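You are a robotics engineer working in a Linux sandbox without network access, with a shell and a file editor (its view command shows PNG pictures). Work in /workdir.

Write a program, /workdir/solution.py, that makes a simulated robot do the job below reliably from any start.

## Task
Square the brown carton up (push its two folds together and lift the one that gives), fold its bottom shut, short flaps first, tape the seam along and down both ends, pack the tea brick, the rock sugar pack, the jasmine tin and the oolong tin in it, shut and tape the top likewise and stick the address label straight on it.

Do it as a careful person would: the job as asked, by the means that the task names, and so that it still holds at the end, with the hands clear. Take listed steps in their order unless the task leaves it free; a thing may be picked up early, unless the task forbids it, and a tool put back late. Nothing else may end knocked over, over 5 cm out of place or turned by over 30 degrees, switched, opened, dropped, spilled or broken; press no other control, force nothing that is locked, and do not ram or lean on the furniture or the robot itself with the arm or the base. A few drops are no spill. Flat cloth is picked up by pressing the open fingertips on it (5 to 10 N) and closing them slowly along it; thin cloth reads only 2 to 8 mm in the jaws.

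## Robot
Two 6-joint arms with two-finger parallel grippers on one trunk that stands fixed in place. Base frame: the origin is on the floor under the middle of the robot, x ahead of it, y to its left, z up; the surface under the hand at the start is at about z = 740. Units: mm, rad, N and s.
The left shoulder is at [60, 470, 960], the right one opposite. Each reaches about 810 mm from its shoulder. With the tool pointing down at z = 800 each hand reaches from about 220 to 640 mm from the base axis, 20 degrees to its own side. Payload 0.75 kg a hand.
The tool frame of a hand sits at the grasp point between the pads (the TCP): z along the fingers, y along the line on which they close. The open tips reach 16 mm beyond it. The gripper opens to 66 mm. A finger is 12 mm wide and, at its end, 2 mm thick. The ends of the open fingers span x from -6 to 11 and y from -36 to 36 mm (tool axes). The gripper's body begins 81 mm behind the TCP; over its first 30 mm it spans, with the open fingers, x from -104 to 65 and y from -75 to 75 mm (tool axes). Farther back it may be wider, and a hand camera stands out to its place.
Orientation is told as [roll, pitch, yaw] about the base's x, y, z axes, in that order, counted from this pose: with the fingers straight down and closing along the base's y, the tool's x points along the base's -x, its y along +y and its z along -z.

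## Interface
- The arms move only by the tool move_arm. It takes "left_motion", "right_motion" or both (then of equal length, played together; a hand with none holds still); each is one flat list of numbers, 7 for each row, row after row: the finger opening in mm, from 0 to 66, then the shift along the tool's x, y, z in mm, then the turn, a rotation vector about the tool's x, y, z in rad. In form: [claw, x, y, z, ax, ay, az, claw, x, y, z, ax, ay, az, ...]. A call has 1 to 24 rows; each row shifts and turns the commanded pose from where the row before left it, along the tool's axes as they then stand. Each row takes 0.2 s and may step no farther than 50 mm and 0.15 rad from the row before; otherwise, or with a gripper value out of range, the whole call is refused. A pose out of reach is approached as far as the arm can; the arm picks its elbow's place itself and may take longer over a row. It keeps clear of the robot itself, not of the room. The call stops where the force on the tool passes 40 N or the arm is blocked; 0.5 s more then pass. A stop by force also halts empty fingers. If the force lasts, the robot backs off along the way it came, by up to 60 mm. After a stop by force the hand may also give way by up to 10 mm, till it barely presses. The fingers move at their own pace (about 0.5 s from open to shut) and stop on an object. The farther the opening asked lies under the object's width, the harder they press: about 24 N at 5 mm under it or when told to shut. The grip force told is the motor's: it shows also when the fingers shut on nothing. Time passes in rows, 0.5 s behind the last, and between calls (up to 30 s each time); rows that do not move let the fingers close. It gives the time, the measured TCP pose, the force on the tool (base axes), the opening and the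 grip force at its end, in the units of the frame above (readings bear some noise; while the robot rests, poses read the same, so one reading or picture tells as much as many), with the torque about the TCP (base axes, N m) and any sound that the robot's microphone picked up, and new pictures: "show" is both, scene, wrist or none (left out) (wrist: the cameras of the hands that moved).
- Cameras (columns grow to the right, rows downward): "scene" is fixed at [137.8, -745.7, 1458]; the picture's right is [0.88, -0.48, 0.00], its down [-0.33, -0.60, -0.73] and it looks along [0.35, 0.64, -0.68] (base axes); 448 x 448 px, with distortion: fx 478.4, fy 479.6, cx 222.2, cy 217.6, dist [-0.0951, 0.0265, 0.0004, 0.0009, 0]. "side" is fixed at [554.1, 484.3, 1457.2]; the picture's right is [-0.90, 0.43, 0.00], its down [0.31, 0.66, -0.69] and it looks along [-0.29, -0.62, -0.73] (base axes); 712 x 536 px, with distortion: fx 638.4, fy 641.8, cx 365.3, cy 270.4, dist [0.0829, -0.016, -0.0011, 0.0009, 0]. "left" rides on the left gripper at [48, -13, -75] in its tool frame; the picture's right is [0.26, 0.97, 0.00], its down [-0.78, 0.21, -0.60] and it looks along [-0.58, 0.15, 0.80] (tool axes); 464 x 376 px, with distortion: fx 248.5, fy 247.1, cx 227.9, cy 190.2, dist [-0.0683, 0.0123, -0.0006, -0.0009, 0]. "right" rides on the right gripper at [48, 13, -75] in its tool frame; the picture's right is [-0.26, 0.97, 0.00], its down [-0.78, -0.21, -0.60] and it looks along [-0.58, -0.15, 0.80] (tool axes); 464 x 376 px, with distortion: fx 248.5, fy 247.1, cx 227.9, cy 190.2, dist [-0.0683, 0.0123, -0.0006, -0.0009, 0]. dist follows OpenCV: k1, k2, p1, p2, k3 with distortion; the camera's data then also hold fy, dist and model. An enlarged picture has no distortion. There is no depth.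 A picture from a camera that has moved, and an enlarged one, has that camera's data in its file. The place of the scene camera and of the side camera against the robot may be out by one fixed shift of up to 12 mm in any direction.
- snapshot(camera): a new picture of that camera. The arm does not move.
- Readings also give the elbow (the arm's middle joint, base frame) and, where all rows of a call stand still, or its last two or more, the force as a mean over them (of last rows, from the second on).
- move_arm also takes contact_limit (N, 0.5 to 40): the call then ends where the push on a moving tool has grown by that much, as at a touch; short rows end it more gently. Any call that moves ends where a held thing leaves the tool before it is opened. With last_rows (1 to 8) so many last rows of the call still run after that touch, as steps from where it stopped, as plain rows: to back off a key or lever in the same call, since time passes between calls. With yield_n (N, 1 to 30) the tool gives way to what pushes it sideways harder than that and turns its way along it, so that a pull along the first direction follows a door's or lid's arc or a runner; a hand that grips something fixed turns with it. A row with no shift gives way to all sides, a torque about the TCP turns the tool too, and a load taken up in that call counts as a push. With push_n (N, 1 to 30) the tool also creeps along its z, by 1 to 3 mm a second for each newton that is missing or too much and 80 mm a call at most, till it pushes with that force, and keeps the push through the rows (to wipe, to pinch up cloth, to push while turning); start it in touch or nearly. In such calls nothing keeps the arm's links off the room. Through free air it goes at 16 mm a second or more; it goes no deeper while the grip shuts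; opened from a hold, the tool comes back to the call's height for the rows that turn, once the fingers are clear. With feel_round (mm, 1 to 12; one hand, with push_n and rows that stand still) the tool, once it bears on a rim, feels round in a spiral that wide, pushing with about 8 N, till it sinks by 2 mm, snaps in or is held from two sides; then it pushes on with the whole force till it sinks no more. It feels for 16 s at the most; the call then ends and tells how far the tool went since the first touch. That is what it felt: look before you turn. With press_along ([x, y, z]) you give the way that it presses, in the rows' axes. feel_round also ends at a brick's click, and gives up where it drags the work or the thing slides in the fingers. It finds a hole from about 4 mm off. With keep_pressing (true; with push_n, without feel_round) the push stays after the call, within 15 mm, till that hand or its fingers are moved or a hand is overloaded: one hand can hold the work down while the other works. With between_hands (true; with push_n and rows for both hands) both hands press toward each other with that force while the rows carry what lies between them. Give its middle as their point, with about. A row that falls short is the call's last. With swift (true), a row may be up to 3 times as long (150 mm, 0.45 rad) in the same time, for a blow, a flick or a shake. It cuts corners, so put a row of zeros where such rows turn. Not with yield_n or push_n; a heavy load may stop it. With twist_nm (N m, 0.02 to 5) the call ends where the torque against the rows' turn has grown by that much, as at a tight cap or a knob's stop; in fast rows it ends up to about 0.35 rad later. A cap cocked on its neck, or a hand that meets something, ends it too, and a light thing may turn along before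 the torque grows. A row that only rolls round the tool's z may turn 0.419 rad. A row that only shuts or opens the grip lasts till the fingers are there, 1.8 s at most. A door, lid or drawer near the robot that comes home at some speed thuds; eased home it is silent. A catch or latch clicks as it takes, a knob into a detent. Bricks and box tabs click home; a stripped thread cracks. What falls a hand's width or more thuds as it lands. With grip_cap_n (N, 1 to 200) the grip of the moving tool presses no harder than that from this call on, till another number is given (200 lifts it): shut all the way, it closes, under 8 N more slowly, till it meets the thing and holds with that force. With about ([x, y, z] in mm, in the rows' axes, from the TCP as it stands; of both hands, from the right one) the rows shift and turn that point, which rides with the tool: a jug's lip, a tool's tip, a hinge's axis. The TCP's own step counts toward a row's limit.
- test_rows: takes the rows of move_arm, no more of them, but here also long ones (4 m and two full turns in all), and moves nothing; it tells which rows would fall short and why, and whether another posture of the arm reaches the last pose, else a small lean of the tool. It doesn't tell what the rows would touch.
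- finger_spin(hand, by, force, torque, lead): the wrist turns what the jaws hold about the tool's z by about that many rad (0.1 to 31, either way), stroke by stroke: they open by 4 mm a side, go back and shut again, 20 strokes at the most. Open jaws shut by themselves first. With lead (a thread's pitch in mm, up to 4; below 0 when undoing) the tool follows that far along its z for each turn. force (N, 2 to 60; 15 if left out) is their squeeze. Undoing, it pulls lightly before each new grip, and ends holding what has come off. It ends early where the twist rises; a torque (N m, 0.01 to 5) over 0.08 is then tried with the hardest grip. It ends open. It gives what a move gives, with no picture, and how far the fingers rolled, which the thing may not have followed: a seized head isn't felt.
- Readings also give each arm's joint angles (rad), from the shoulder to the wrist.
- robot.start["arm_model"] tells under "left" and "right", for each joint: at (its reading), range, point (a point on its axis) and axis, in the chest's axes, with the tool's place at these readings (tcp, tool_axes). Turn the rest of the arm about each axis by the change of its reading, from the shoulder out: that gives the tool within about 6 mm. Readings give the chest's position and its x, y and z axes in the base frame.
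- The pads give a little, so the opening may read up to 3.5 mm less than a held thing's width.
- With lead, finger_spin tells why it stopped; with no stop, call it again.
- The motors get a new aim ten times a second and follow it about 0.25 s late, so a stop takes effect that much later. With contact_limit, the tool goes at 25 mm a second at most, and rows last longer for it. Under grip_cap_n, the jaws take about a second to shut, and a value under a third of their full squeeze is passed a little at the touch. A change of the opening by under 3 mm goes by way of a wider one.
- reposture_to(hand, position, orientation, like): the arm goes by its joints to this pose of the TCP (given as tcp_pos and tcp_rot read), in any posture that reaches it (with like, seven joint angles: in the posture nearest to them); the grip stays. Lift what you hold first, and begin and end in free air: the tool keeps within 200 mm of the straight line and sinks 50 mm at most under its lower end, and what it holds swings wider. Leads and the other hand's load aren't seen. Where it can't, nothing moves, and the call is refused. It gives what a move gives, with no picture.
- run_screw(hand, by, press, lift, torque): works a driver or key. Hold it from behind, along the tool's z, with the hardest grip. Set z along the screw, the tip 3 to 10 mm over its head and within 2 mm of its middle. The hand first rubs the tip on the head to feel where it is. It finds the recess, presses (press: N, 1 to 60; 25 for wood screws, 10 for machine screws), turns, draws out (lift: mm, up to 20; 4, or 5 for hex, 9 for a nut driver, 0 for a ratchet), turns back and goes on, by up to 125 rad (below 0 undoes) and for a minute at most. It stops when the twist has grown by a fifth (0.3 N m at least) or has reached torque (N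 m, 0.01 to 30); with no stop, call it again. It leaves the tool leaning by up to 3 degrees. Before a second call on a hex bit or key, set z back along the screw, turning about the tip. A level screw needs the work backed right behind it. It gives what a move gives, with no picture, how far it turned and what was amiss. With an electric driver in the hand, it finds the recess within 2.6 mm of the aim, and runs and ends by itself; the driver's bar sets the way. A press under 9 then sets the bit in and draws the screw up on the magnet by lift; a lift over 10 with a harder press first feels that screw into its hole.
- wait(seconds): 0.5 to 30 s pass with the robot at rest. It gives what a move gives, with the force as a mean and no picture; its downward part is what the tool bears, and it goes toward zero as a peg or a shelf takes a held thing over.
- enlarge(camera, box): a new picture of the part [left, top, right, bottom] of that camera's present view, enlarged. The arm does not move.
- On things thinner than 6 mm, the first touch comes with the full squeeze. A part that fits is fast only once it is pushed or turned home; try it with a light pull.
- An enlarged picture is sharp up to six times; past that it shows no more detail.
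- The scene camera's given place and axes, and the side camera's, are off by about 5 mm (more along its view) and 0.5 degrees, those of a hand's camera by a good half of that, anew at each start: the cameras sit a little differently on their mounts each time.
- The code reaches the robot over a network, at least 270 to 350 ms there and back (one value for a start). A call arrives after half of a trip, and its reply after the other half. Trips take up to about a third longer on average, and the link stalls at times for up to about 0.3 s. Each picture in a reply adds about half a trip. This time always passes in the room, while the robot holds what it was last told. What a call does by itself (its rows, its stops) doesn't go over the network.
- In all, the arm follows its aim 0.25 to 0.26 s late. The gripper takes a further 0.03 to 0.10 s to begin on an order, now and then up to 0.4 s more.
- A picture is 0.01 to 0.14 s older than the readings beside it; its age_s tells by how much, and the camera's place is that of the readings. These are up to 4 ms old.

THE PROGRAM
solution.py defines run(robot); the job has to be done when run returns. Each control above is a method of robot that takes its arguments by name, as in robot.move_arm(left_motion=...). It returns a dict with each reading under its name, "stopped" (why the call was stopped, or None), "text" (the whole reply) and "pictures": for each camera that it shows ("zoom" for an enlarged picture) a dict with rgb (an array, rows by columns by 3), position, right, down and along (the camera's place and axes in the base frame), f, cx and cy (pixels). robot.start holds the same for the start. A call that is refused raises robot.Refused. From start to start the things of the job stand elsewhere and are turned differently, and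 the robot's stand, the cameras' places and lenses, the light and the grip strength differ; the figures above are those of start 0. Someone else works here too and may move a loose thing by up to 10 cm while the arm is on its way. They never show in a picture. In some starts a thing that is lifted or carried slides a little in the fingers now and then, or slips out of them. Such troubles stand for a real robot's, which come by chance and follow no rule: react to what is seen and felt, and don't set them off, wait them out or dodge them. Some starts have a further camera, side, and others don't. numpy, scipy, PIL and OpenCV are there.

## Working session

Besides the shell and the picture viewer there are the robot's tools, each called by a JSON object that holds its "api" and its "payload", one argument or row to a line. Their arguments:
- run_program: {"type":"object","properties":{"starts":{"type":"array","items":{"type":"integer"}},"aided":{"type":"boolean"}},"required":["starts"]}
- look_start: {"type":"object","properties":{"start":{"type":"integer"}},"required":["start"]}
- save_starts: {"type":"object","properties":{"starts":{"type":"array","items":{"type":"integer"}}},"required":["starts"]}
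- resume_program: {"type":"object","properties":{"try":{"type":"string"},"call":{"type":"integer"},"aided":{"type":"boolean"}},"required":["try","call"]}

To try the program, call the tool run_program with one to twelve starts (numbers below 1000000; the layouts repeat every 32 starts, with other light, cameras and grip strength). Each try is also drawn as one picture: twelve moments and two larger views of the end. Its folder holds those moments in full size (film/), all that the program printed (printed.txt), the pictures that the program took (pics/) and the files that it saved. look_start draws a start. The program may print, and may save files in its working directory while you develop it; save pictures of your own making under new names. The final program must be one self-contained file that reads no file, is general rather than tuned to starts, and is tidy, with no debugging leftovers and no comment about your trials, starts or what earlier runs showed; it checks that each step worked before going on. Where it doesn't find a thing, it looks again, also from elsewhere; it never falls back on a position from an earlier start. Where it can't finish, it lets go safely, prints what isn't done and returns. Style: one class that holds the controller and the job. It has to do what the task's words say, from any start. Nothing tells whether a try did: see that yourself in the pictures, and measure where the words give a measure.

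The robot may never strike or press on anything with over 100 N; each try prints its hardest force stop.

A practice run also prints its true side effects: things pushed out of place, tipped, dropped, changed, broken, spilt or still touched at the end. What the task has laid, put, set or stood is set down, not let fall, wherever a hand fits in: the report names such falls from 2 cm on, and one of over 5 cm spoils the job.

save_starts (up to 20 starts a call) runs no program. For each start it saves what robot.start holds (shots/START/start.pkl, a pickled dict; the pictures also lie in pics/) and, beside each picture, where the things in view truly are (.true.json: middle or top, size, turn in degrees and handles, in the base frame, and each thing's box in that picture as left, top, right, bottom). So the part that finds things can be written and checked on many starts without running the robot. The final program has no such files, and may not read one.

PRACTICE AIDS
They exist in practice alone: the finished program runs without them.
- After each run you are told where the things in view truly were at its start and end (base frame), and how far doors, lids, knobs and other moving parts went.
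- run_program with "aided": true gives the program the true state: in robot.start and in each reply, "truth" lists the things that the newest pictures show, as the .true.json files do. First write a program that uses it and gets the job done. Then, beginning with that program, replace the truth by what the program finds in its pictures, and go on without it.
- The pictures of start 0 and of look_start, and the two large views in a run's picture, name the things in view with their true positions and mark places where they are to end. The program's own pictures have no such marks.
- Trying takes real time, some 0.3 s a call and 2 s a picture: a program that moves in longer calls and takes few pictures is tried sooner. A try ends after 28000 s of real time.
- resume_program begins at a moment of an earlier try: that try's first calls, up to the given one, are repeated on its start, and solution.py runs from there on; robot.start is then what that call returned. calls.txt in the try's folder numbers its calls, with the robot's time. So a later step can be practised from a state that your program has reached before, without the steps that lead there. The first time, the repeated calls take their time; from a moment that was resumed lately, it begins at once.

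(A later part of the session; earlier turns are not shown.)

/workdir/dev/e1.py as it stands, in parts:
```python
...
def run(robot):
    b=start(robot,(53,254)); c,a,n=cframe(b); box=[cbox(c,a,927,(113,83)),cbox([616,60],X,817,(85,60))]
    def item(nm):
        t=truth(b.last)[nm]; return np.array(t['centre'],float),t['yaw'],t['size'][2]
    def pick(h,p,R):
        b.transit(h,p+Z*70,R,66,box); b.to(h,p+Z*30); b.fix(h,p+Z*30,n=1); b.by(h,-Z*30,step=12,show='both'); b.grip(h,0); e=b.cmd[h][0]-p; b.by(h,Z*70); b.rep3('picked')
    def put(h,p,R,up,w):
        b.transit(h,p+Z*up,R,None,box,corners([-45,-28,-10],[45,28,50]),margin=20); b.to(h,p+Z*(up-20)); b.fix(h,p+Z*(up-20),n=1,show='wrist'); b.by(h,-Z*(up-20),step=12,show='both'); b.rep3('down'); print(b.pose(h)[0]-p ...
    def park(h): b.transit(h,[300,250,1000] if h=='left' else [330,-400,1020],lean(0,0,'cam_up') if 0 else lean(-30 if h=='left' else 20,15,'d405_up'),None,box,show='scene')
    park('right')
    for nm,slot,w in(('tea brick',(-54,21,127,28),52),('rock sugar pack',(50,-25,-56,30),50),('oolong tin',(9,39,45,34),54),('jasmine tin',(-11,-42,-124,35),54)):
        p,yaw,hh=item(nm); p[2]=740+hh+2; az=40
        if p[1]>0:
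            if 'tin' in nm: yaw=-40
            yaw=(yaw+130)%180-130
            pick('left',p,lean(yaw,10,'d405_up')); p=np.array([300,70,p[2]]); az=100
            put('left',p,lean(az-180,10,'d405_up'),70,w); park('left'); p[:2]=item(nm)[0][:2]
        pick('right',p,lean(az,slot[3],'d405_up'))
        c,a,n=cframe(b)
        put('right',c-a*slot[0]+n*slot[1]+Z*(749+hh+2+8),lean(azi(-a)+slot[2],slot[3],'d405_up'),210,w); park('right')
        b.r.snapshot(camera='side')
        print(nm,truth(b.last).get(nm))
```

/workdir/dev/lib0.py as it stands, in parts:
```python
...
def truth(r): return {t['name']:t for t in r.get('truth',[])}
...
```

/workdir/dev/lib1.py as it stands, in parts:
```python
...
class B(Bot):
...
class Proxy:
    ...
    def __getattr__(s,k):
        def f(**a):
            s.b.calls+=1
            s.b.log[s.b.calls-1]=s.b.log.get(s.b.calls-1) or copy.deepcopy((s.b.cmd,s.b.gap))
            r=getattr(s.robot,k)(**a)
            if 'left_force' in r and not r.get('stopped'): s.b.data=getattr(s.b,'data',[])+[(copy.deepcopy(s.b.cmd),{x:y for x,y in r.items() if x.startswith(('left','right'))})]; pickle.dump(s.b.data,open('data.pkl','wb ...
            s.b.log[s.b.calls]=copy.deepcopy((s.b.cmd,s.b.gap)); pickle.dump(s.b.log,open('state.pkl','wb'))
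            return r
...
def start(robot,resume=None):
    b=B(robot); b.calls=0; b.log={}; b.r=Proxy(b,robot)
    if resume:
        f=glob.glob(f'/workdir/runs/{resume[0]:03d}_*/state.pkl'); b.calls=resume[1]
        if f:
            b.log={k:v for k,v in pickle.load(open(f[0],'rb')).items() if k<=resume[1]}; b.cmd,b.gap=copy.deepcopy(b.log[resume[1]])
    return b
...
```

{"api": "resume_program", "payload": {
  "try": "053_start7",
  "call": 254,
  "aided": true
}}

```text
start 7: the program crashed; ended at 532 s after 1 calls; force stops 0; side effects: none; picture: runs/054_start7/film.png
truly, at the start (base frame, mm): brown carton middle [420.0, -190.0, 742.0], turned -90.0 degrees; tea brick middle [449.0, 41.0, 753.0], turned 155.0 degrees; brown carton inside top [375.0, -190.0, 823.0], turned -90.0 degrees; rock sugar pack middle [527.0, 179.0, 758.0], turned -177.0 degrees; jasmine tin middle [410.0, 151.0, 760.0], turned 84.0 degrees; oolong tin middle [618.0, -65.0, 760.0], turned -180.0 degrees; address label middle [583.0, 60.0, 815.0], turned -90.0 degrees; brown carton front bottom flap middle [329.0, -190.0, 742.0], turned to 0.0 degrees (shut 90.0, open 0.0); brown carton left bottom flap middle [333.0, -160.0, 748.0], turned to 0.0 degrees (shut 90.0, open 0.0); brown carton back bottom flap middle [329.0, -350.0, 751.0], turned to 0.0 degrees (shut 90.0, open 0.0); brown carton left wall middle [420.0, -160.0, 748.0], turned to 2.0 degrees (shut 90.0, open 0.0); brown carton back wall middle [420.0, -350.0, 751.0], turned to 178.0 degrees (shut 90.0, open 0.0); brown carton right bottom flap middle [333.0, -380.0, 745.0], turned to -0.0 degrees (shut 90.0, open 0.0); brown carton right wall middle [420.0, -380.0, 745.0], turned to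 2.0 degrees (shut 90.0, open 0.0); brown carton left top flap middle [507.0, -160.0, 748.0], turned to 0.0 degrees (shut 90.0, open 0.0); brown carton front top flap middle [511.0, -190.0, 742.0], turned to 0.0 degrees (shut 90.0, open 0.0)
truly, at the end (base frame, mm): brown carton middle [448.0, -70.0, 792.0], turned -28.0 degrees; rock sugar pack middle [527.0, 179.0, 758.0], turned -177.0 degrees; jasmine tin middle [410.0, 151.0, 760.0], turned 84.0 degrees; oolong tin middle [618.0, -65.0, 760.0], turned -180.0 degrees; address label middle [583.0, 60.0, 815.0], turned -90.0 degrees; brown carton back top flap middle [376.0, -214.0, 887.0], turned to 0.9 degrees (shut 90.0, open 0.0); brown carton back wall middle [375.0, -216.0, 796.0], turned to 91.4 degrees (shut 90.0, open 0.0); brown carton left top flap middle [314.0, -90.0, 882.0], turned to 0.8 degrees (shut 90.0, open 0.0); brown carton right top flap middle [511.0, -194.0, 882.0], turned to -0.0 degrees (shut 90.0, open 0.0); red tape gun middle [453.0, -590.0, 769.0], turned 10.0 degrees; brown carton right wall middle [511.0, -196.0, 794.0], turned to 88.6 degrees (shut 90.0, open 0.0); brown carton front top flap middle [449.0, -69.0, 884.0], turned to 1.3 degrees (shut 90.0, open 0.0); brown carton back bottom flap middle [394.0, -181.0, 744.0], turned to 89.9 degrees (shut 90.0, open 0.0); brown carton left wall middle [313.0, -91.0, 794.0], turned to 88.6 degrees (shut 90.0, open 0.0); brown carton right bottom flap middle [474.0, -178.0, 747.0], turned to 89.7 degrees (shut 90.0, open 0.0); brown carton left bottom flap middle [349.0, -110.0, 747.0], turned to 89.7 degrees (shut 90.0, open 0.0)
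truly, parts that move: brown carton front bottom flap turns from 90 (shut) to 0 (open) degrees: 0 at the start, 0 to 88.9 on the way, 88.8 at the end; brown carton left bottom flap turns from 90 (shut) to 0 (open) degrees: 0 at the start, 0 to 89.8 on the way, 89.7 at the end; brown carton back bottom flap turns from 90 (shut) to 0 (open) degrees: 0 at the start, 0 to 90.1 on the way, 89.9 at the end; brown carton left wall turns from 90 (shut) to 0 (open) degrees: 2 at the start, 2 to 88.6 on the way, 88.6 at the end; brown carton back wall turns from 90 (shut) to 0 (open) degrees: 178 at the start, 91.4 to 178 on the way, 91.4 at the end; brown carton right bottom flap turns from 90 (shut) to 0 (open) degrees: -0 at the start, -0 to 89.8 on the way, 89.7 at the end; brown carton right wall turns from 90 (shut) to 0 (open) degrees: 2 at the start, 2 to 88.6 on the way, 88.6 at the end; brown carton left top flap turns from 90 (shut) to 0 (open) degrees: 0 at the start, 0 to 0.8 on the way, 0.8 at the end
Traceback (most recent call last):
  File "/workdir/dev/lib1.py", line 151, in run
    try: f(robot)
         ~^^^^^^^
  File "solution.py", line 16, in run
    p,yaw,hh=item(nm); p[2]=740+hh+2; az=40
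             ~~~~^^^^
  File "solution.py", line 8, in item
    t=truth(b.last)[nm]; return np.array(t['centre'],float),t['yaw'],t['size'][2]
      ~~~~~~~~~~~~~^^^^
KeyError: 'tea brick'
```

```bash
cd /workdir; python3 - <<'E'
s=open('dev/lib1.py').read()
s=s.replace("            if 'left_force' in r and","            s.b.T.update(truth(r))\n            if 'left_force' in r and")
s=s.replace("b=B(robot); b.calls=0;","b=B(robot); b.T=truth(robot.start); b.calls=0;")
open('dev/lib1.py','w').write(s)
s=open('dev/e1.py').read()
s=s.replace("t=truth(b.last)[nm]; return","t=b.T[nm]; return").replace("    park('right')\n    for","    b.T['tea brick']=dict(centre=[449,41,753],yaw=155,size=[85,52,26]); park('right')\n    for").replace("p[:2]=item(nm)[0][:2]","p[:2]=item(nm)[0][:2] if nm in truth(b.last) else p[:2]")
open('dev/e1.py','w').write(s)
E
cp dev/e1.py solution.py
```

```text
(no output)
```

{"api": "resume_program", "payload": {
  "try": "053_start7",
  "call": 254,
  "aided": true
}}

```text
start 7: the program ran to its end; ended at 578 s after 25 calls; force stops 1, the hardest at 42 N; side effects: none; picture: runs/055_start7/film.png
truly, at the start (base frame, mm): brown carton middle [420.0, -190.0, 742.0], turned -90.0 degrees; tea brick middle [449.0, 41.0, 753.0], turned 155.0 degrees; brown carton inside top [375.0, -190.0, 823.0], turned -90.0 degrees; rock sugar pack middle [527.0, 179.0, 758.0], turned -177.0 degrees; jasmine tin middle [410.0, 151.0, 760.0], turned 84.0 degrees; oolong tin middle [618.0, -65.0, 760.0], turned -180.0 degrees; address label middle [583.0, 60.0, 815.0], turned -90.0 degrees; brown carton front bottom flap middle [329.0, -190.0, 742.0], turned to 0.0 degrees (shut 90.0, open 0.0); brown carton left bottom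 flap middle [333.0, -160.0, 748.0], turned to 0.0 degrees (shut 90.0, open 0.0); brown carton back bottom flap middle [329.0, -350.0, 751.0], turned to 0.0 degrees (shut 90.0, open 0.0); brown carton left wall middle [420.0, -160.0, 748.0], turned to 2.0 degrees (shut 90.0, open 0.0); brown carton back wall middle [420.0, -350.0, 751.0], turned to 178.0 degrees (shut 90.0, open 0.0); brown carton right bottom flap middle [333.0, -380.0, 745.0], turned to -0.0 degrees (shut 90.0, open 0.0); brown carton right wall middle [420.0, -380.0, 745.0], turned to 2.0 degrees (shut 90.0, open 0.0); brown carton left top flap middle [507.0, -160.0, 748.0], turned to 0.0 degrees (shut 90.0, open 0.0); brown carton front top flap middle [511.0, -190.0, 742.0], turned to 0.0 degrees (shut 90.0, open 0.0)
truly, at the end (base frame, mm): brown carton middle [388.0, -145.0, 742.0], turned -24.0 degrees; tea brick middle [477.0, 27.0, 753.0], turned 156.0 degrees; brown carton inside top [370.0, -185.0, 823.0], turned -24.0 degrees; rock sugar pack middle [527.0, 179.0, 758.0], turned -177.0 degrees; jasmine tin middle [410.0, 151.0, 760.0], turned 84.0 degrees; oolong tin middle [618.0, -65.0, 760.0], turned -180.0 degrees; address label middle [583.0, 60.0, 815.0], turned -90.0 degrees; brown carton back wall middle [391.0, -146.0, 905.0], turned to 91.4 degrees (shut 90.0, open 0.0); brown carton back bottom flap middle [371.0, -192.0, 865.0], turned to 89.8 degrees (shut 90.0, open 0.0); brown carton back top flap middle [428.0, -62.0, 906.0], turned to -0.9 degrees (shut 90.0, open 0.0); brown carton left bottom flap middle [305.0, -160.0, 823.0], turned to 89.7 degrees (shut 90.0, open 0.0); brown carton left wall middle [287.0, -100.0, 824.0], turned to 88.6 degrees (shut 90.0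, open 0.0); brown carton left top flap middle [323.0, -20.0, 824.0], turned to 0.8 degrees (shut 90.0, open 0.0); brown carton front bottom flap middle [367.0, -192.0, 782.0], turned to 88.7 degrees (shut 90.0, open 0.0); brown carton right bottom flap middle [435.0, -217.0, 824.0], turned to 89.7 degrees (shut 90.0, open 0.0); brown carton right wall middle [492.0, -190.0, 824.0], turned to 88.6 degrees (shut 90.0, open 0.0)
truly, parts that move: brown carton front bottom flap turns from 90 (shut) to 0 (open) degrees: 0 at the start, 0 to 88.8 on the way, 88.7 at the end; brown carton left bottom flap turns from 90 (shut) to 0 (open) degrees: 0 at the start, 0 to 89.7 on the way, 89.7 at the end; brown carton back bottom flap turns from 90 (shut) to 0 (open) degrees: 0 at the start, 0 to 89.9 on the way, 89.8 at the end; brown carton left wall turns from 90 (shut) to 0 (open) degrees: 2 at the start, 2 to 88.6 on the way, 88.6 at the end; brown carton back wall turns from 90 (shut) to 0 (open) degrees: 178 at the start, 91.4 to 178 on the way, 91.4 at the end; brown carton right bottom flap turns from 90 (shut) to 0 (open) degrees: -0 at the start, -0 to 89.7 on the way, 89.7 at the end; brown carton right wall turns from 90 (shut) to 0 (open) degrees: 2 at the start, 2 to 88.6 on the way, 88.6 at the end; brown carton left top flap turns from 90 (shut) to 0 (open) degrees: 0 at the start, 0 to 0.8 on the way, 0.8 at the end
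261 picked F [1.7, 0.0, -2.2] [2.0, 0.6, 0.0] lag [ -2.   5. -16.] [ 1.  3. -2.] gap 0.0 40.3 ([448.0, -70.0, 792.0], -28.0, 89) 
265 down F [-0.3, 0.0, 1.0] [0.5, 1.2, 0.6] lag [ 4. -2.  5.] [ 1.  3. -2.] gap 0.0 40.3 ([448.0, -70.0, 792.0], -28.0, 89) 
[ 0.9 -0.5 -0.9]
274 picked F [2.3, -1.4, -0.4] [0.9, 1.0, -3.4] lag [-3. -0. -1.] [ -4.  -2. -18.] gap 61.1 0.0 ([381.0, -172.0, 743.0], -24.0, 2) 
STOP in row 10 (right hand): the force on the tool passed its limit 
HALT
```

```bash
cd /workdir && ls dev runs | head -120
```

```text
dev:
__pycache__
e1.py
fing.py
geo.py
lib0.py
lib1.py
lib2.py
maps.py
maps2.py
sheet.py
tab.py
viz.py

runs:
003_start7
004_start7
005_start7
006_start7
007_start7
008_start7
009_start7
010_start7
011_start7
012_start7
013_start7
014_start7
015_start7
016_start7
017_start7
018_start7
019_start7
020_start7
021_start7
022_start7
023_start7
024_start7
025_start7
026_start7
027_start7
028_start7
029_start7
030_start7
031_start7
032_start7
033_start7
034_start7
035_start7
036_start7
037_start7
038_start7
039_start7
040_start7
041_start7
042_start7
043_start7
044_start7
045_start7
046_start7
047_start7
048_start7
049_start7
050_start7
051_start7
052_start7
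053_start7
054_start7
055_start7
```

```bash
cd /workdir && cat dev/lib0.py dev/lib1.py dev/lib2.py
```

```text
import numpy as np, json, pickle
from scipy.spatial.transform import Rotation as Rot
np.set_printoptions(precision=2,suppress=True,linewidth=200)
R0=np.diag([-1.,1,-1])
def rv(v): return Rot.from_rotvec(np.asarray(v,float)).as_matrix()
def lg(R): return Rot.from_matrix(R).as_rotvec()
def rpy(a): return Rot.from_euler('xyz',a).as_matrix()@R0
def unit(v): v=np.asarray(v,float); return v/np.linalg.norm(v)
def frame(z,y=None,x=None):
    z=unit(z)
    if y is not None:
        y=np.asarray(y,float); y=unit(y-z*(y@z)); x=np.cross(y,z)
    else:
        x=np.asarray(x,float); x=unit(x-z*(x@z)); y=np.cross(z,x)
    return np.column_stack([x,y,z])
class Bot:
    def __init__(s,robot):
        s.r=robot; s.last=robot.start
        s.cmd={h:s.pose(h) for h in('left','right')}
        s.gap={h:66. for h in('left','right')}
    def pose(s,h): return np.array(s.last[h+'_tcp_pos'],float),rpy(s.last[h+'_tcp_rot'])
    def rows(s,h,p,R,n,gap):
        p0,Rc=s.cmd[h]; w=lg(Rc.T@R); out=[]
        for i in range(n):
            Ri=Rc@rv(w*i/n)
            out.append([gap,*(Ri.T@(p-p0)/n),*(w/n)])
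        return out
    def go(s,h,p,R=None,gap=None,step=40,turn=.13,**kw):
        p=np.array(p,float); p0,Rc=s.cmd[h]
        if R is None: R=Rc
        if gap is not None: s.gap[h]=gap
        n=max(1,int(np.ceil(max(np.linalg.norm(p-p0)/step,np.linalg.norm(lg(Rc.T@R))/turn))))
        rows=s.rows(h,p,R,n,s.gap[h])
        for i in range(0,n,24):
            s.last=s.r.move_arm(**{h+'_motion':[float(v) for r in rows[i:i+24] for v in r]},**kw)
        s.cmd[h]=(p,R)
        return s.last
    def rep(s,h,tag=''):
        p,R=s.pose(h); pc,Rc=s.cmd[h]
        print(tag,h,'t',s.last['clock'],'pos',p,'err',p-pc,'rot',np.degrees(lg(R@Rc.T)),'F',s.last[h+'_force'],'gap',s.last[h+'_finger_gap'],s.last['stopped'])
CAM={'left':(np.array([48.,-13,-75]),np.array([[.26,.97,0],[-.78,.21,-.6],[-.58,.15,.8]])),
     'right':(np.array([48.,13,-75]),np.array([[-.26,.97,0],[-.78,-.21,-.6],[-.58,-.15,.8]]))}
def lookpose(h,target,d,dist,xhint,pix=(0,-.3)):
    """tool pose that puts target on a camera ray pointing along d"""
    c,A=CAM[h]; ray=unit(A.T@np.array([pix[0],pix[1],1.]))
    R=frame(d,x=xhint)@frame(ray,x=[1,0,0]).T
    return np.array(target,float)-unit(d)*dist-R@c,R
def truth(r): return {t['name']:t for t in r.get('truth',[])}
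def proj(cam,P):
    P=np.atleast_2d(P)-cam['position']; z=P@cam['along']; x=P@cam['right']/z; y=P@cam['down']/z
    if cam.get('dist') is not None:
        k1,k2,p1,p2,k3=cam['dist']; r2=x*x+y*y; k=1+k1*r2+k2*r2*r2+k3*r2**3
        x,y=x*k+2*p1*x*y+p2*(r2+2*x*x),y*k+p1*(r2+2*y*y)+2*p2*x*y
    return np.c_[cam['cx']+cam['f']*x,cam['cy']+cam.get('fy',cam['f'])*y]
from lib0 import *
SH={'left':np.array([60.,470,960]),'right':np.array([60.,-470,960])}
SG={'left':-1.,'right':1.}
LO=np.array([-3.054,-1.815,0.035,-3.054,-1.833,-3.054]); HI=np.array([3.054,1.222,3.107,3.054,2.199,3.054])
def Rz(a): c,s=np.cos(a),np.sin(a); return np.array([[c,-s,0],[s,c,0],[0,0,1.]])
def Ry(a): c,s=np.cos(a),np.sin(a); return np.array([[c,0,s],[0,1.,0],[-s,0,c]])
def Rx(a): c,s=np.cos(a),np.sin(a); return np.array([[1.,0,0],[0,c,-s],[0,s,c]])
def wrap(a): return (a+np.pi)%(2*np.pi)-np.pi
D=np.radians
def fk(h,q):
    g=SG[h]; A=Rz(g*q[0]); E=SH[h]+A@Ry(q[1]+.196)@[0,0,305.85]; F=A@Ry(q[1]+q[2]); W=E+F@[0,0,300.]
    R=F@Rz(g*q[3])@Ry(q[4])@Rz(g*q[5]); return W+R@[0,0,199.74],R,E,W
def ik(h,p,R,flip=False):
    """joints, and the margin of reach (mm)"""
    g=SG[h]; w=np.asarray(p)-199.74*R[:,2]-SH[h]; d=np.linalg.norm(w); m=605.85-d; d=min(d,605.8)
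    a0=np.arctan2(w[1],w[0]); th=np.arctan2(np.hypot(w[0],w[1]),w[2])
    a=np.arccos(np.clip((305.85**2+d*d-300**2)/(2*305.85*d),-1,1)); b=np.arccos(np.clip((300**2+d*d-305.85**2)/(600*d),-1,1))
    q1=th-a-.196; q2=th+b-q1
    M=(Rz(a0)@Ry(q1+q2)).T@R; q4=np.arccos(np.clip(M[2,2],-1,1)); q3=np.arctan2(M[1,2],M[0,2]); q5=np.arctan2(M[2,1],-M[2,0])
    if flip: q3,q4,q5=wrap(q3+np.pi),-q4,wrap(q5+np.pi)
    return np.array([g*a0,q1,q2,g*q3,q4,g*q5]),m
def q6(r,h): q=r[h+'_joint angles']; return np.array([q[0],q[1],q[3],q[4],q[5],q[6]])
def torpy(R): return Rot.from_matrix(R@R0.T).as_euler('xyz')
class Halt(Exception): pass
class B(Bot):
    def plan(s,h,ways,step,turn,ns=None):
        p0,Rc=s.cmd[h]; out=[]; cnt=[]
        for k,(p,R,gap) in enumerate(ways):
            p=np.array(p,float); w=lg(Rc.T@R)
            n=ns[k] if ns else max(1,int(np.ceil(max(np.linalg.norm(p-p0)/step,np.linalg.norm(w)/turn))))
            cnt.append(n)
            for i in range(n):
                out.append((p0+(p-p0)*(i+1)/n,Rc@rv(w*(i+1)/n),gap))
            p0,Rc=p,R
        return out,cnt
    def move(s,step=40,turn=.13,hold=0,**kw):
        """left=/right=: list of (p,R[,gap])"""
        W={}
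        for h in('left','right'):
            if h in kw:
                w=kw.pop(h); w=[w] if isinstance(w,tuple) else w; L=[]; Rl=s.cmd[h][1]
                for t in w:
                    if len(t)>2 and t[2] is not None: s.gap[h]=t[2]
                    Rl=Rl if len(t)<2 or t[1] is None else t[1]
                    L.append((t[0],Rl,s.gap[h]))
                W[h]=L
        ns=np.max([s.plan(h,W[h],step,turn)[1] for h in W],0).tolist()
        P={h:s.plan(h,W[h],step,turn,ns)[0] for h in W}
        for h in P:
            P[h]+=[P[h][-1]]*hold
            for p,R,g in P[h]:
                q,m=ik(h,p,R)
                if ik(h,p,R,True)[0][4]<-.1 and s.last[h+'_joint angles'][5]<0: q=ik(h,p,R,True)[0]
                if m<3 or (q<LO).any() or (q>HI).any(): print('REACH',h,p,q,round(m)); break
        n=len(P[h]); show=kw.pop('show',None)
        for i in range(0,n,24):
            a=dict(kw)
            if show and i+24>=n: a['show']=show
            for h in P:
                p0,Rc=s.cmd[h]; rows=[]
                for p,R,g in P[h][i:i+24]:
                    rows+=[g,*(Rc.T@(p-p0)),*lg(Rc.T@R)]; p0,Rc=p,R
                a[h+'_motion']=[float(v) for v in rows]; s.cmd[h]=(p0,Rc)
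            s.last=s.r.move_arm(**a); s.n+=1
            if s.last['stopped'] or 'short' in s.last['text']:
                print('STOP',str(s.last['stopped'])[8:70],[l for l in s.last['text'].split('\n') if 'short' in l] or '')
                for h in P: s.cmd[h]=s.pose(h)
                if s.strict: s.r.snapshot(camera='scene'); raise Halt()
                break
        return s.last
    n=0; strict=True
    def grip(s,h,gap,**kw): return s.move(**{h:(*s.cmd[h],gap)},**kw)
    def by(s,h,d,**kw): return s.move(**{h:(s.cmd[h][0]+d,s.cmd[h][1])},**kw)
    def to(s,h,p,R=None,gap=None,**kw): return s.move(**{h:(p,R,gap)},**kw)
    def fix(s,h,p,R=None,n=2,tol=1.5,**kw):
        for i in range(n):
            pm,Rm=s.pose(h); e=np.array(p)-pm
            if np.linalg.norm(e)<tol: break
            s.to(h,s.cmd[h][0]+e,s.cmd[h][1] if R is None else R@Rm.T@s.cmd[h][1],**kw)
    def sync(s,h,p,R):
        s.last=s.r.reposture_to(hand=h,position=[float(v) for v in p],orientation=[float(v) for v in torpy(R)],like=s.last[h+'_joint angles']); s.cmd[h]=(np.array(p,float),R)
    def rep(s,h,tag=''):
        p,R=s.pose(h); pc,Rc=s.cmd[h]; L=s.last
        print(tag,h[0],'t',L['clock'],'p',p.round(1),'e',(p-pc).round(1),'r',np.degrees(lg(R@Rc.T)).round(1),'F',L[h+'_force'],'M',L[h+'_moment'],'g',L[h+'_finger_gap'],L[h+'_grasp_force'],[l for l in L['text'].split('\n') if 'sound' in l or 'heard' in l] or '')
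    def tr(s,*names,r=None):
        T=truth(r or s.last)
        for n in names:
            if n=='carton':
                c=T.get('brown carton'); 
                print('   carton',c and (c['centre'],c['yaw'],c['tilt']),' '.join(''.join(w[0] for w in k.split()[2:4]).upper()+'=%g'%t['now'] for k,t in sorted(T.items()) if 'now' in t and abs(t['now'])>.5))
            else:
                for k,t in T.items():
                    if n in k: print('  ',{a:b for a,b in t.items() if a not in('box',)})
    def q(s,h):
        qm=q6(s.last,h); c=[ik(h,*s.cmd[h],flip=f)[0] for f in(False,True)]
        return min(c,key=lambda q:np.abs(q-qm).sum())
    def jways(s,h,p,R,gap=None,flip=False):
        q0=s.q(h); q1,m=ik(h,p,R,flip)
        if m<3 or (q1<LO).any() or (q1>HI).any(): print('REACH jmove',h,q1,m)
        n=1
        while True:
            W=[fk(h,q0+(q1-q0)*i/n)[:2] for i in range(n+1)]
            if all(np.linalg.norm(a[0]-b[0])<39 and np.linalg.norm(lg(a[1].T@b[1]))<.125 for a,b in zip(W,W[1:])): break
            n+=1
        return [(a,b,gap) for a,b in W[1:]]
    def jmove(s,h,p,R,gap=None,flip=False,**kw): return s.move(**{h:s.jways(h,p,R,gap,flip)},**kw)
Z=np.array([0,0,1.]); X=np.array([1.,0,0]); Y=np.array([0,1.,0])
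def tcp(tip,R,off=(2.5,0,16)): return np.array(tip,float)-R@np.array(off)
import glob,os,copy
class Proxy:
    def __init__(s,b,robot): s.b=b; s.robot=robot; s.start=robot.start; s.Refused=robot.Refused
    def __getattr__(s,k):
        def f(**a):
            s.b.calls+=1
            s.b.log[s.b.calls-1]=s.b.log.get(s.b.calls-1) or copy.deepcopy((s.b.cmd,s.b.gap))
            r=getattr(s.robot,k)(**a)
            s.b.T.update(truth(r))
            if 'left_force' in r and not r.get('stopped'): s.b.data=getattr(s.b,'data',[])+[(copy.deepcopy(s.b.cmd),{x:y for x,y in r.items() if x.startswith(('left','right'))})]; pickle.dump(s.b.data,open('data.pkl','wb'))
            s.b.log[s.b.calls]=copy.deepcopy((s.b.cmd,s.b.gap)); pickle.dump(s.b.log,open('state.pkl','wb'))
            return r
        return f
def start(robot,resume=None):
    b=B(robot); b.T=truth(robot.start); b.calls=0; b.log={}; b.r=Proxy(b,robot)
    if resume:
        f=glob.glob(f'/workdir/runs/{resume[0]:03d}_*/state.pkl'); b.calls=resume[1]
        if f:
            b.log={k:v for k,v in pickle.load(open(f[0],'rb')).items() if k<=resume[1]}; b.cmd,b.gap=copy.deepcopy(b.log[resume[1]])
    return b
def lean(az,tilt,side='cam_up'):
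    """tool pointing down, leaning by tilt (deg) toward azimuth az (deg); fingers close sideways"""
    h=np.array([np.cos(D(az)),np.sin(D(az)),0]); z=h*np.sin(D(tilt))-Z*np.cos(D(tilt)); y=np.cross(Z,h)
    return frame(z,y=y if side=='d405_up' else -y)
ROLLER=np.array([235,-33.5,0])
def gunframe(az,phi):
    """hanging gun: tool points level toward azimuth az; phi as for a top surface"""
    w=-np.array([np.cos(D(az)),np.sin(D(az)),0]); t=np.cross(w,Z); f=D(phi)
    u=np.cos(f)*Z-np.sin(f)*t; v=np.sin(f)*Z+np.cos(f)*t
    return np.column_stack([u,v,w])
def gunpose(P,G,g=(50,0,0)): return np.array(P,float)+G@(np.array(g)-ROLLER),G@np.diag([-1.,1,-1])
def zoom(b,P,half=45,cam='scene'):
    c=b.r.start['pictures'].get(cam) or CAMS[cam]; u,v=proj(c,np.array(P,float))[0]; h,w=c['rgb'].shape[:2]
    u=min(max(u,half),w-half); v=min(max(v,half),h-half)
    return b.r.enlarge(camera=cam,box=[int(u-half),int(v-half),int(u+half),int(v+half)])
CAMS=pickle.load(open('/workdir/shots/7/start.pkl','rb'))['pictures']
def gunrep(b):
    t=truth(b.last).get('red tape gun')
    if not t: return print('   no gun')
    d=np.array(t['centre'])-t['handles'][0]; print('   gun c',t['centre'],'d',d,'tilt',t['tilt'],'foot',t['foot_top_z'][0])

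def guarded(f):
    def run(robot):
        try: f(robot)
        except Halt: print('HALT')
    return run
def cframe(b):
    """middle (z=0), long axis (right->left wall), short axis"""
    T=truth(b.last); g=lambda n: np.array(T['brown carton'+n]['centre'])*[1,1,0]
    if 'brown carton left wall' in T and 'brown carton right wall' in T:
        a=unit(g(' left wall')-g(' right wall')); c=(g(' left wall')+g(' right wall'))/2
    else:
        y=D(T['brown carton']['yaw']); a=-np.array([np.cos(y),np.sin(y),0]); c=np.array(T['brown carton inside']['top'])*[1,1,0]
    if a[1]<0: a=-a
    return c,a,np.cross(a,Z)
def azi(v): return np.degrees(np.arctan2(v[1],v[0]))
def cframe2(b):
    """middle, axis toward the left wall, axis toward the back wall"""
    T=truth(b.last); g=lambda n: np.array(T['brown carton'+n]['centre'])*[1,1,0]
    a=unit(g(' left wall')-g(' right wall')); c=(g(' left wall')+g(' right wall'))/2
    return c,a,unit(g(' back wall')-c)
from lib1 import *
def corners(lo,hi,n=(2,2,2)):
    return np.stack(np.meshgrid(*[np.linspace(a,b,k) for a,b,k in zip(lo,hi,n)],indexing='ij'),-1).reshape(-1,3)
def handpts(gap):
    g=gap/2
    return np.vstack([corners([-3,-g-2,16],[8,g+2,16],(2,2,1)),corners([-15,-g-14,-15],[14,g+14,-15],(2,2,1)),corners([-27,-g-26,-46],[19,g+26,-46],(2,3,1)),
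        corners([-20,-75,-98],[20,75,-72],(2,5,2)),corners([-108,-21,-133],[-65,21,-93]),corners([42,-24,-92],[62,24,-72]),corners([-40,-25,-215],[25,25,-125],(2,2,3))])
def armpts(h,q,gap,load=None):
    p,R,E,W=fk(h,q); P=handpts(gap)
    if load is not None: P=np.vstack([P,load])
    F=W+np.outer([.15,.3,.45,.6],E-W)
    return np.vstack([p+P@R.T,F-Z*35,F])
def boxdist(P,box):
    c,a,half=box; d=P-c; q=np.abs(np.c_[d@a,d@np.cross(a,Z),d[:,2]])-half
    return (np.linalg.norm(np.maximum(q,0),axis=1)+np.minimum(q.max(1),0)).min()
def cbox(c,a,top,half=(112,82)): return (np.array([c[0],c[1],(740+top)/2]),a,np.array([*half,(top-740)/2]))
def okq(q,m): return m>6 and (q>LO+.02).all() and (q<HI-.02).all()
def transit(b,h,p,R,gap=None,boxes=(),load=None,margin=30,flip=False,**kw):
    p=np.array(p,float); p0,R0_=b.cmd[h]; g=max(b.gap[h],gap or 0); q0=b.q(h); q1,m=ik(h,p,R,flip)
    if not okq(q1,m): print('TRANSIT goal bad',h,q1,m)
    clear=lambda q:min([boxdist(armpts(h,q,g,load),B) for B in boxes]+[armpts(h,q,g,load)[:,2].min()-740])
    def legs(p,R,q):
        out=[]; f=q[4]<0; c0=clear(q); home=unit((SH[h]-p)*[1,1,0])
        for d in[0*Z]+[u*Z-r*R[:,2]+s*home for u in(0,50,100,160) for r in(0,50,100) for s in(0,80,160) if u+r+s]:
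            Q=[ik(h,p+d*t,R,f) for t in(.33,.66,1)]
            if all(okq(*k) and np.abs(k[0]-q).max()<1.3 and clear(k[0])>min(margin,c0)-2 for k in Q) or not d.any(): out.append((np.linalg.norm(d),p+d,Q[-1][0],clear(Q[-1][0])))
        return out
    A,Bb=legs(p0,R0_,q0),legs(p,R,q1); best=None
    for la,lb in sorted(((x,y) for x in A for y in Bb),key=lambda t:t[0][0]+t[1][0]):
        n=int(np.abs(lb[2]-la[2]).max()/.08)+2; need=min(margin,la[3]-2,lb[3]-2); c=1e9
        for i in np.argsort(np.abs(np.arange(n+1)-n/2)):
            c=min(c,clear(la[2]+(lb[2]-la[2])*i/n))
            if c<need: break
        if c>=need: best=la,lb; break
    if best is None: print('TRANSIT no way'); raise Halt()
    la,lb=best; ways=[]
    if la[0]: ways.append((la[1],R0_))
    qa,qb=la[2],lb[2]; n=1
    while True:
        W=[fk(h,qa+(qb-qa)*i/n)[:2] for i in range(n+1)]
        if all(np.linalg.norm(x[0]-y[0])<39 and np.linalg.norm(lg(x[1].T@y[1]))<.125 for x,y in zip(W,W[1:])): break
        n+=1
    ways+=[(x,y,gap) for x,y in W[1:]]
    if lb[0]: ways.append((p,R,gap))
    return b.move(**{h:ways},**kw)
B.transit=transit
def rep2(b,tag=''):
    L=b.last; print(b.calls,tag,L['left_force'],L['right_force'],(b.pose('left')[0]-b.cmd['left'][0]).round(),(b.pose('right')[0]-b.cmd['right'][0]).round(),L['left_finger_gap'],L['right_finger_gap'],end=''); b.tr('carton')
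B.rep2=rep2
GUNPTS=np.vstack([[[130+54*np.cos(t),26+54*np.sin(t),w] for t in np.arange(0,6.28,.785) for w in(-29,29)],[[u,v,w] for u,v in((247,-33),(235,-45),(224,-9),(-60,0)) for w in(-29,29)]])
def gunload(g): return (GUNPTS-g)*[-1,1,-1]
def gripR(tilt): return Ry(-D(tilt))@np.diag([-1.,1,-1])
def gunpose2(P,G,g,tilt): return np.array(P,float)+G@(np.array(g)-ROLLER),G@gripR(tilt)
def gunload2(g,tilt): return (GUNPTS-g)@gripR(tilt)
GR=np.diag([1.,-1,-1])
def gunpose3(P,G,g): return np.array(P,float)+G@(np.array(g)-ROLLER),G@GR
def repost(b,h,p,R,flip):
    q,m=ik(h,p,R,flip)
    b.last=b.r.reposture_to(hand=h,position=[float(v) for v in p],orientation=[float(v) for v in torpy(R)],like=[float(v) for v in(q[0],q[1],0,*q[2:])]); b.cmd[h]=(np.array(p,float),R)
def jpath(h,qs,gap=None,step=39,turn=.125):
    ways=[]
    for qa,qb in zip(qs,qs[1:]):
        qa,qb=np.array(qa),np.array(qb); n=1
        while True:
            W=[fk(h,qa+(qb-qa)*i/n)[:2] for i in range(n+1)]
            if all(np.linalg.norm(x[0]-y[0])<step and np.linalg.norm(lg(x[1].T@y[1]))<turn for x,y in zip(W,W[1:])): break
            n+=1
        ways+=[(x,y,gap) for x,y in W[1:]]
    return ways
from scipy.optimize import least_squares
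def truegun(b,G0):
    t=truth(b.last).get('red tape gun')
    if not t: return None
    o=np.array(t['handles'][0],float); d=np.array(t['centre'])-o
    def f(w):
        G=rv(w)@G0; u=G[:,0]
        return np.r_[G@[93.5,17.25,0]-d,(np.degrees(np.arccos(np.clip(G[2,2],-1,1)))-t['tilt'])*1.5,wrap(np.arctan2(u[1],u[0])-D(t['yaw']))*np.hypot(u[0],u[1])*100]
    G=rv(least_squares(f,np.zeros(3)+.01).x)@G0
    return o,G
def gunin(b,c,a):
    p,R=b.pose('right'); k=truegun(b,R@GR)
    if k is None: return print('no gun')
    o,G=k; r=o+G@ROLLER-c; n=np.cross(a,Z)
    print('   grip',((p-o)@G).round(1),'rot',np.degrees(lg(GR@R.T@G)).round(1),'roller a,n,z',np.array([r@a,r@n,r[2]]).round(1))
    return o,G
def rep3(b,tag=''):
    L=b.last; T=truth(L); c=T.get('brown carton')
    print(b.calls,tag,'F',L['left_force'],L['right_force'],'lag',(b.pose('left')[0]-b.cmd['left'][0]).round(),(b.pose('right')[0]-b.cmd['right'][0]).round(),'gap',L['left_finger_gap'],L['right_finger_gap'],c and (c['centre'],c['yaw'],c['tilt']),[l for l in L['text'].split('\n') if 'sound' in l or 'heard' in l] or '')
B.rep3=rep3
def gun4(b,c,a,tag=''):
    p,R=b.pose('right'); k=truegun(b,R@GR); L=b.last; T=truth(L); C=T.get('brown carton')
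    if k is None: return print('no gun')
    o,G=k; r=o+G@ROLLER-c; n=np.cross(a,Z); u=G[:,0]
    print(b.calls,tag,'F',np.array([np.dot(L['right_force'],v) for v in(a,n,Z)]).round(),'rot',np.degrees(lg(GR@R.T@G)).round(),'roller',np.array([r@a,r@n,r[2]]).round(),'phi',round(np.degrees(np.arctan2(-u@a,u[2]))%360),C and C['centre'],*[l for l in L['text'].split('\n') if 'heard' in l])
```

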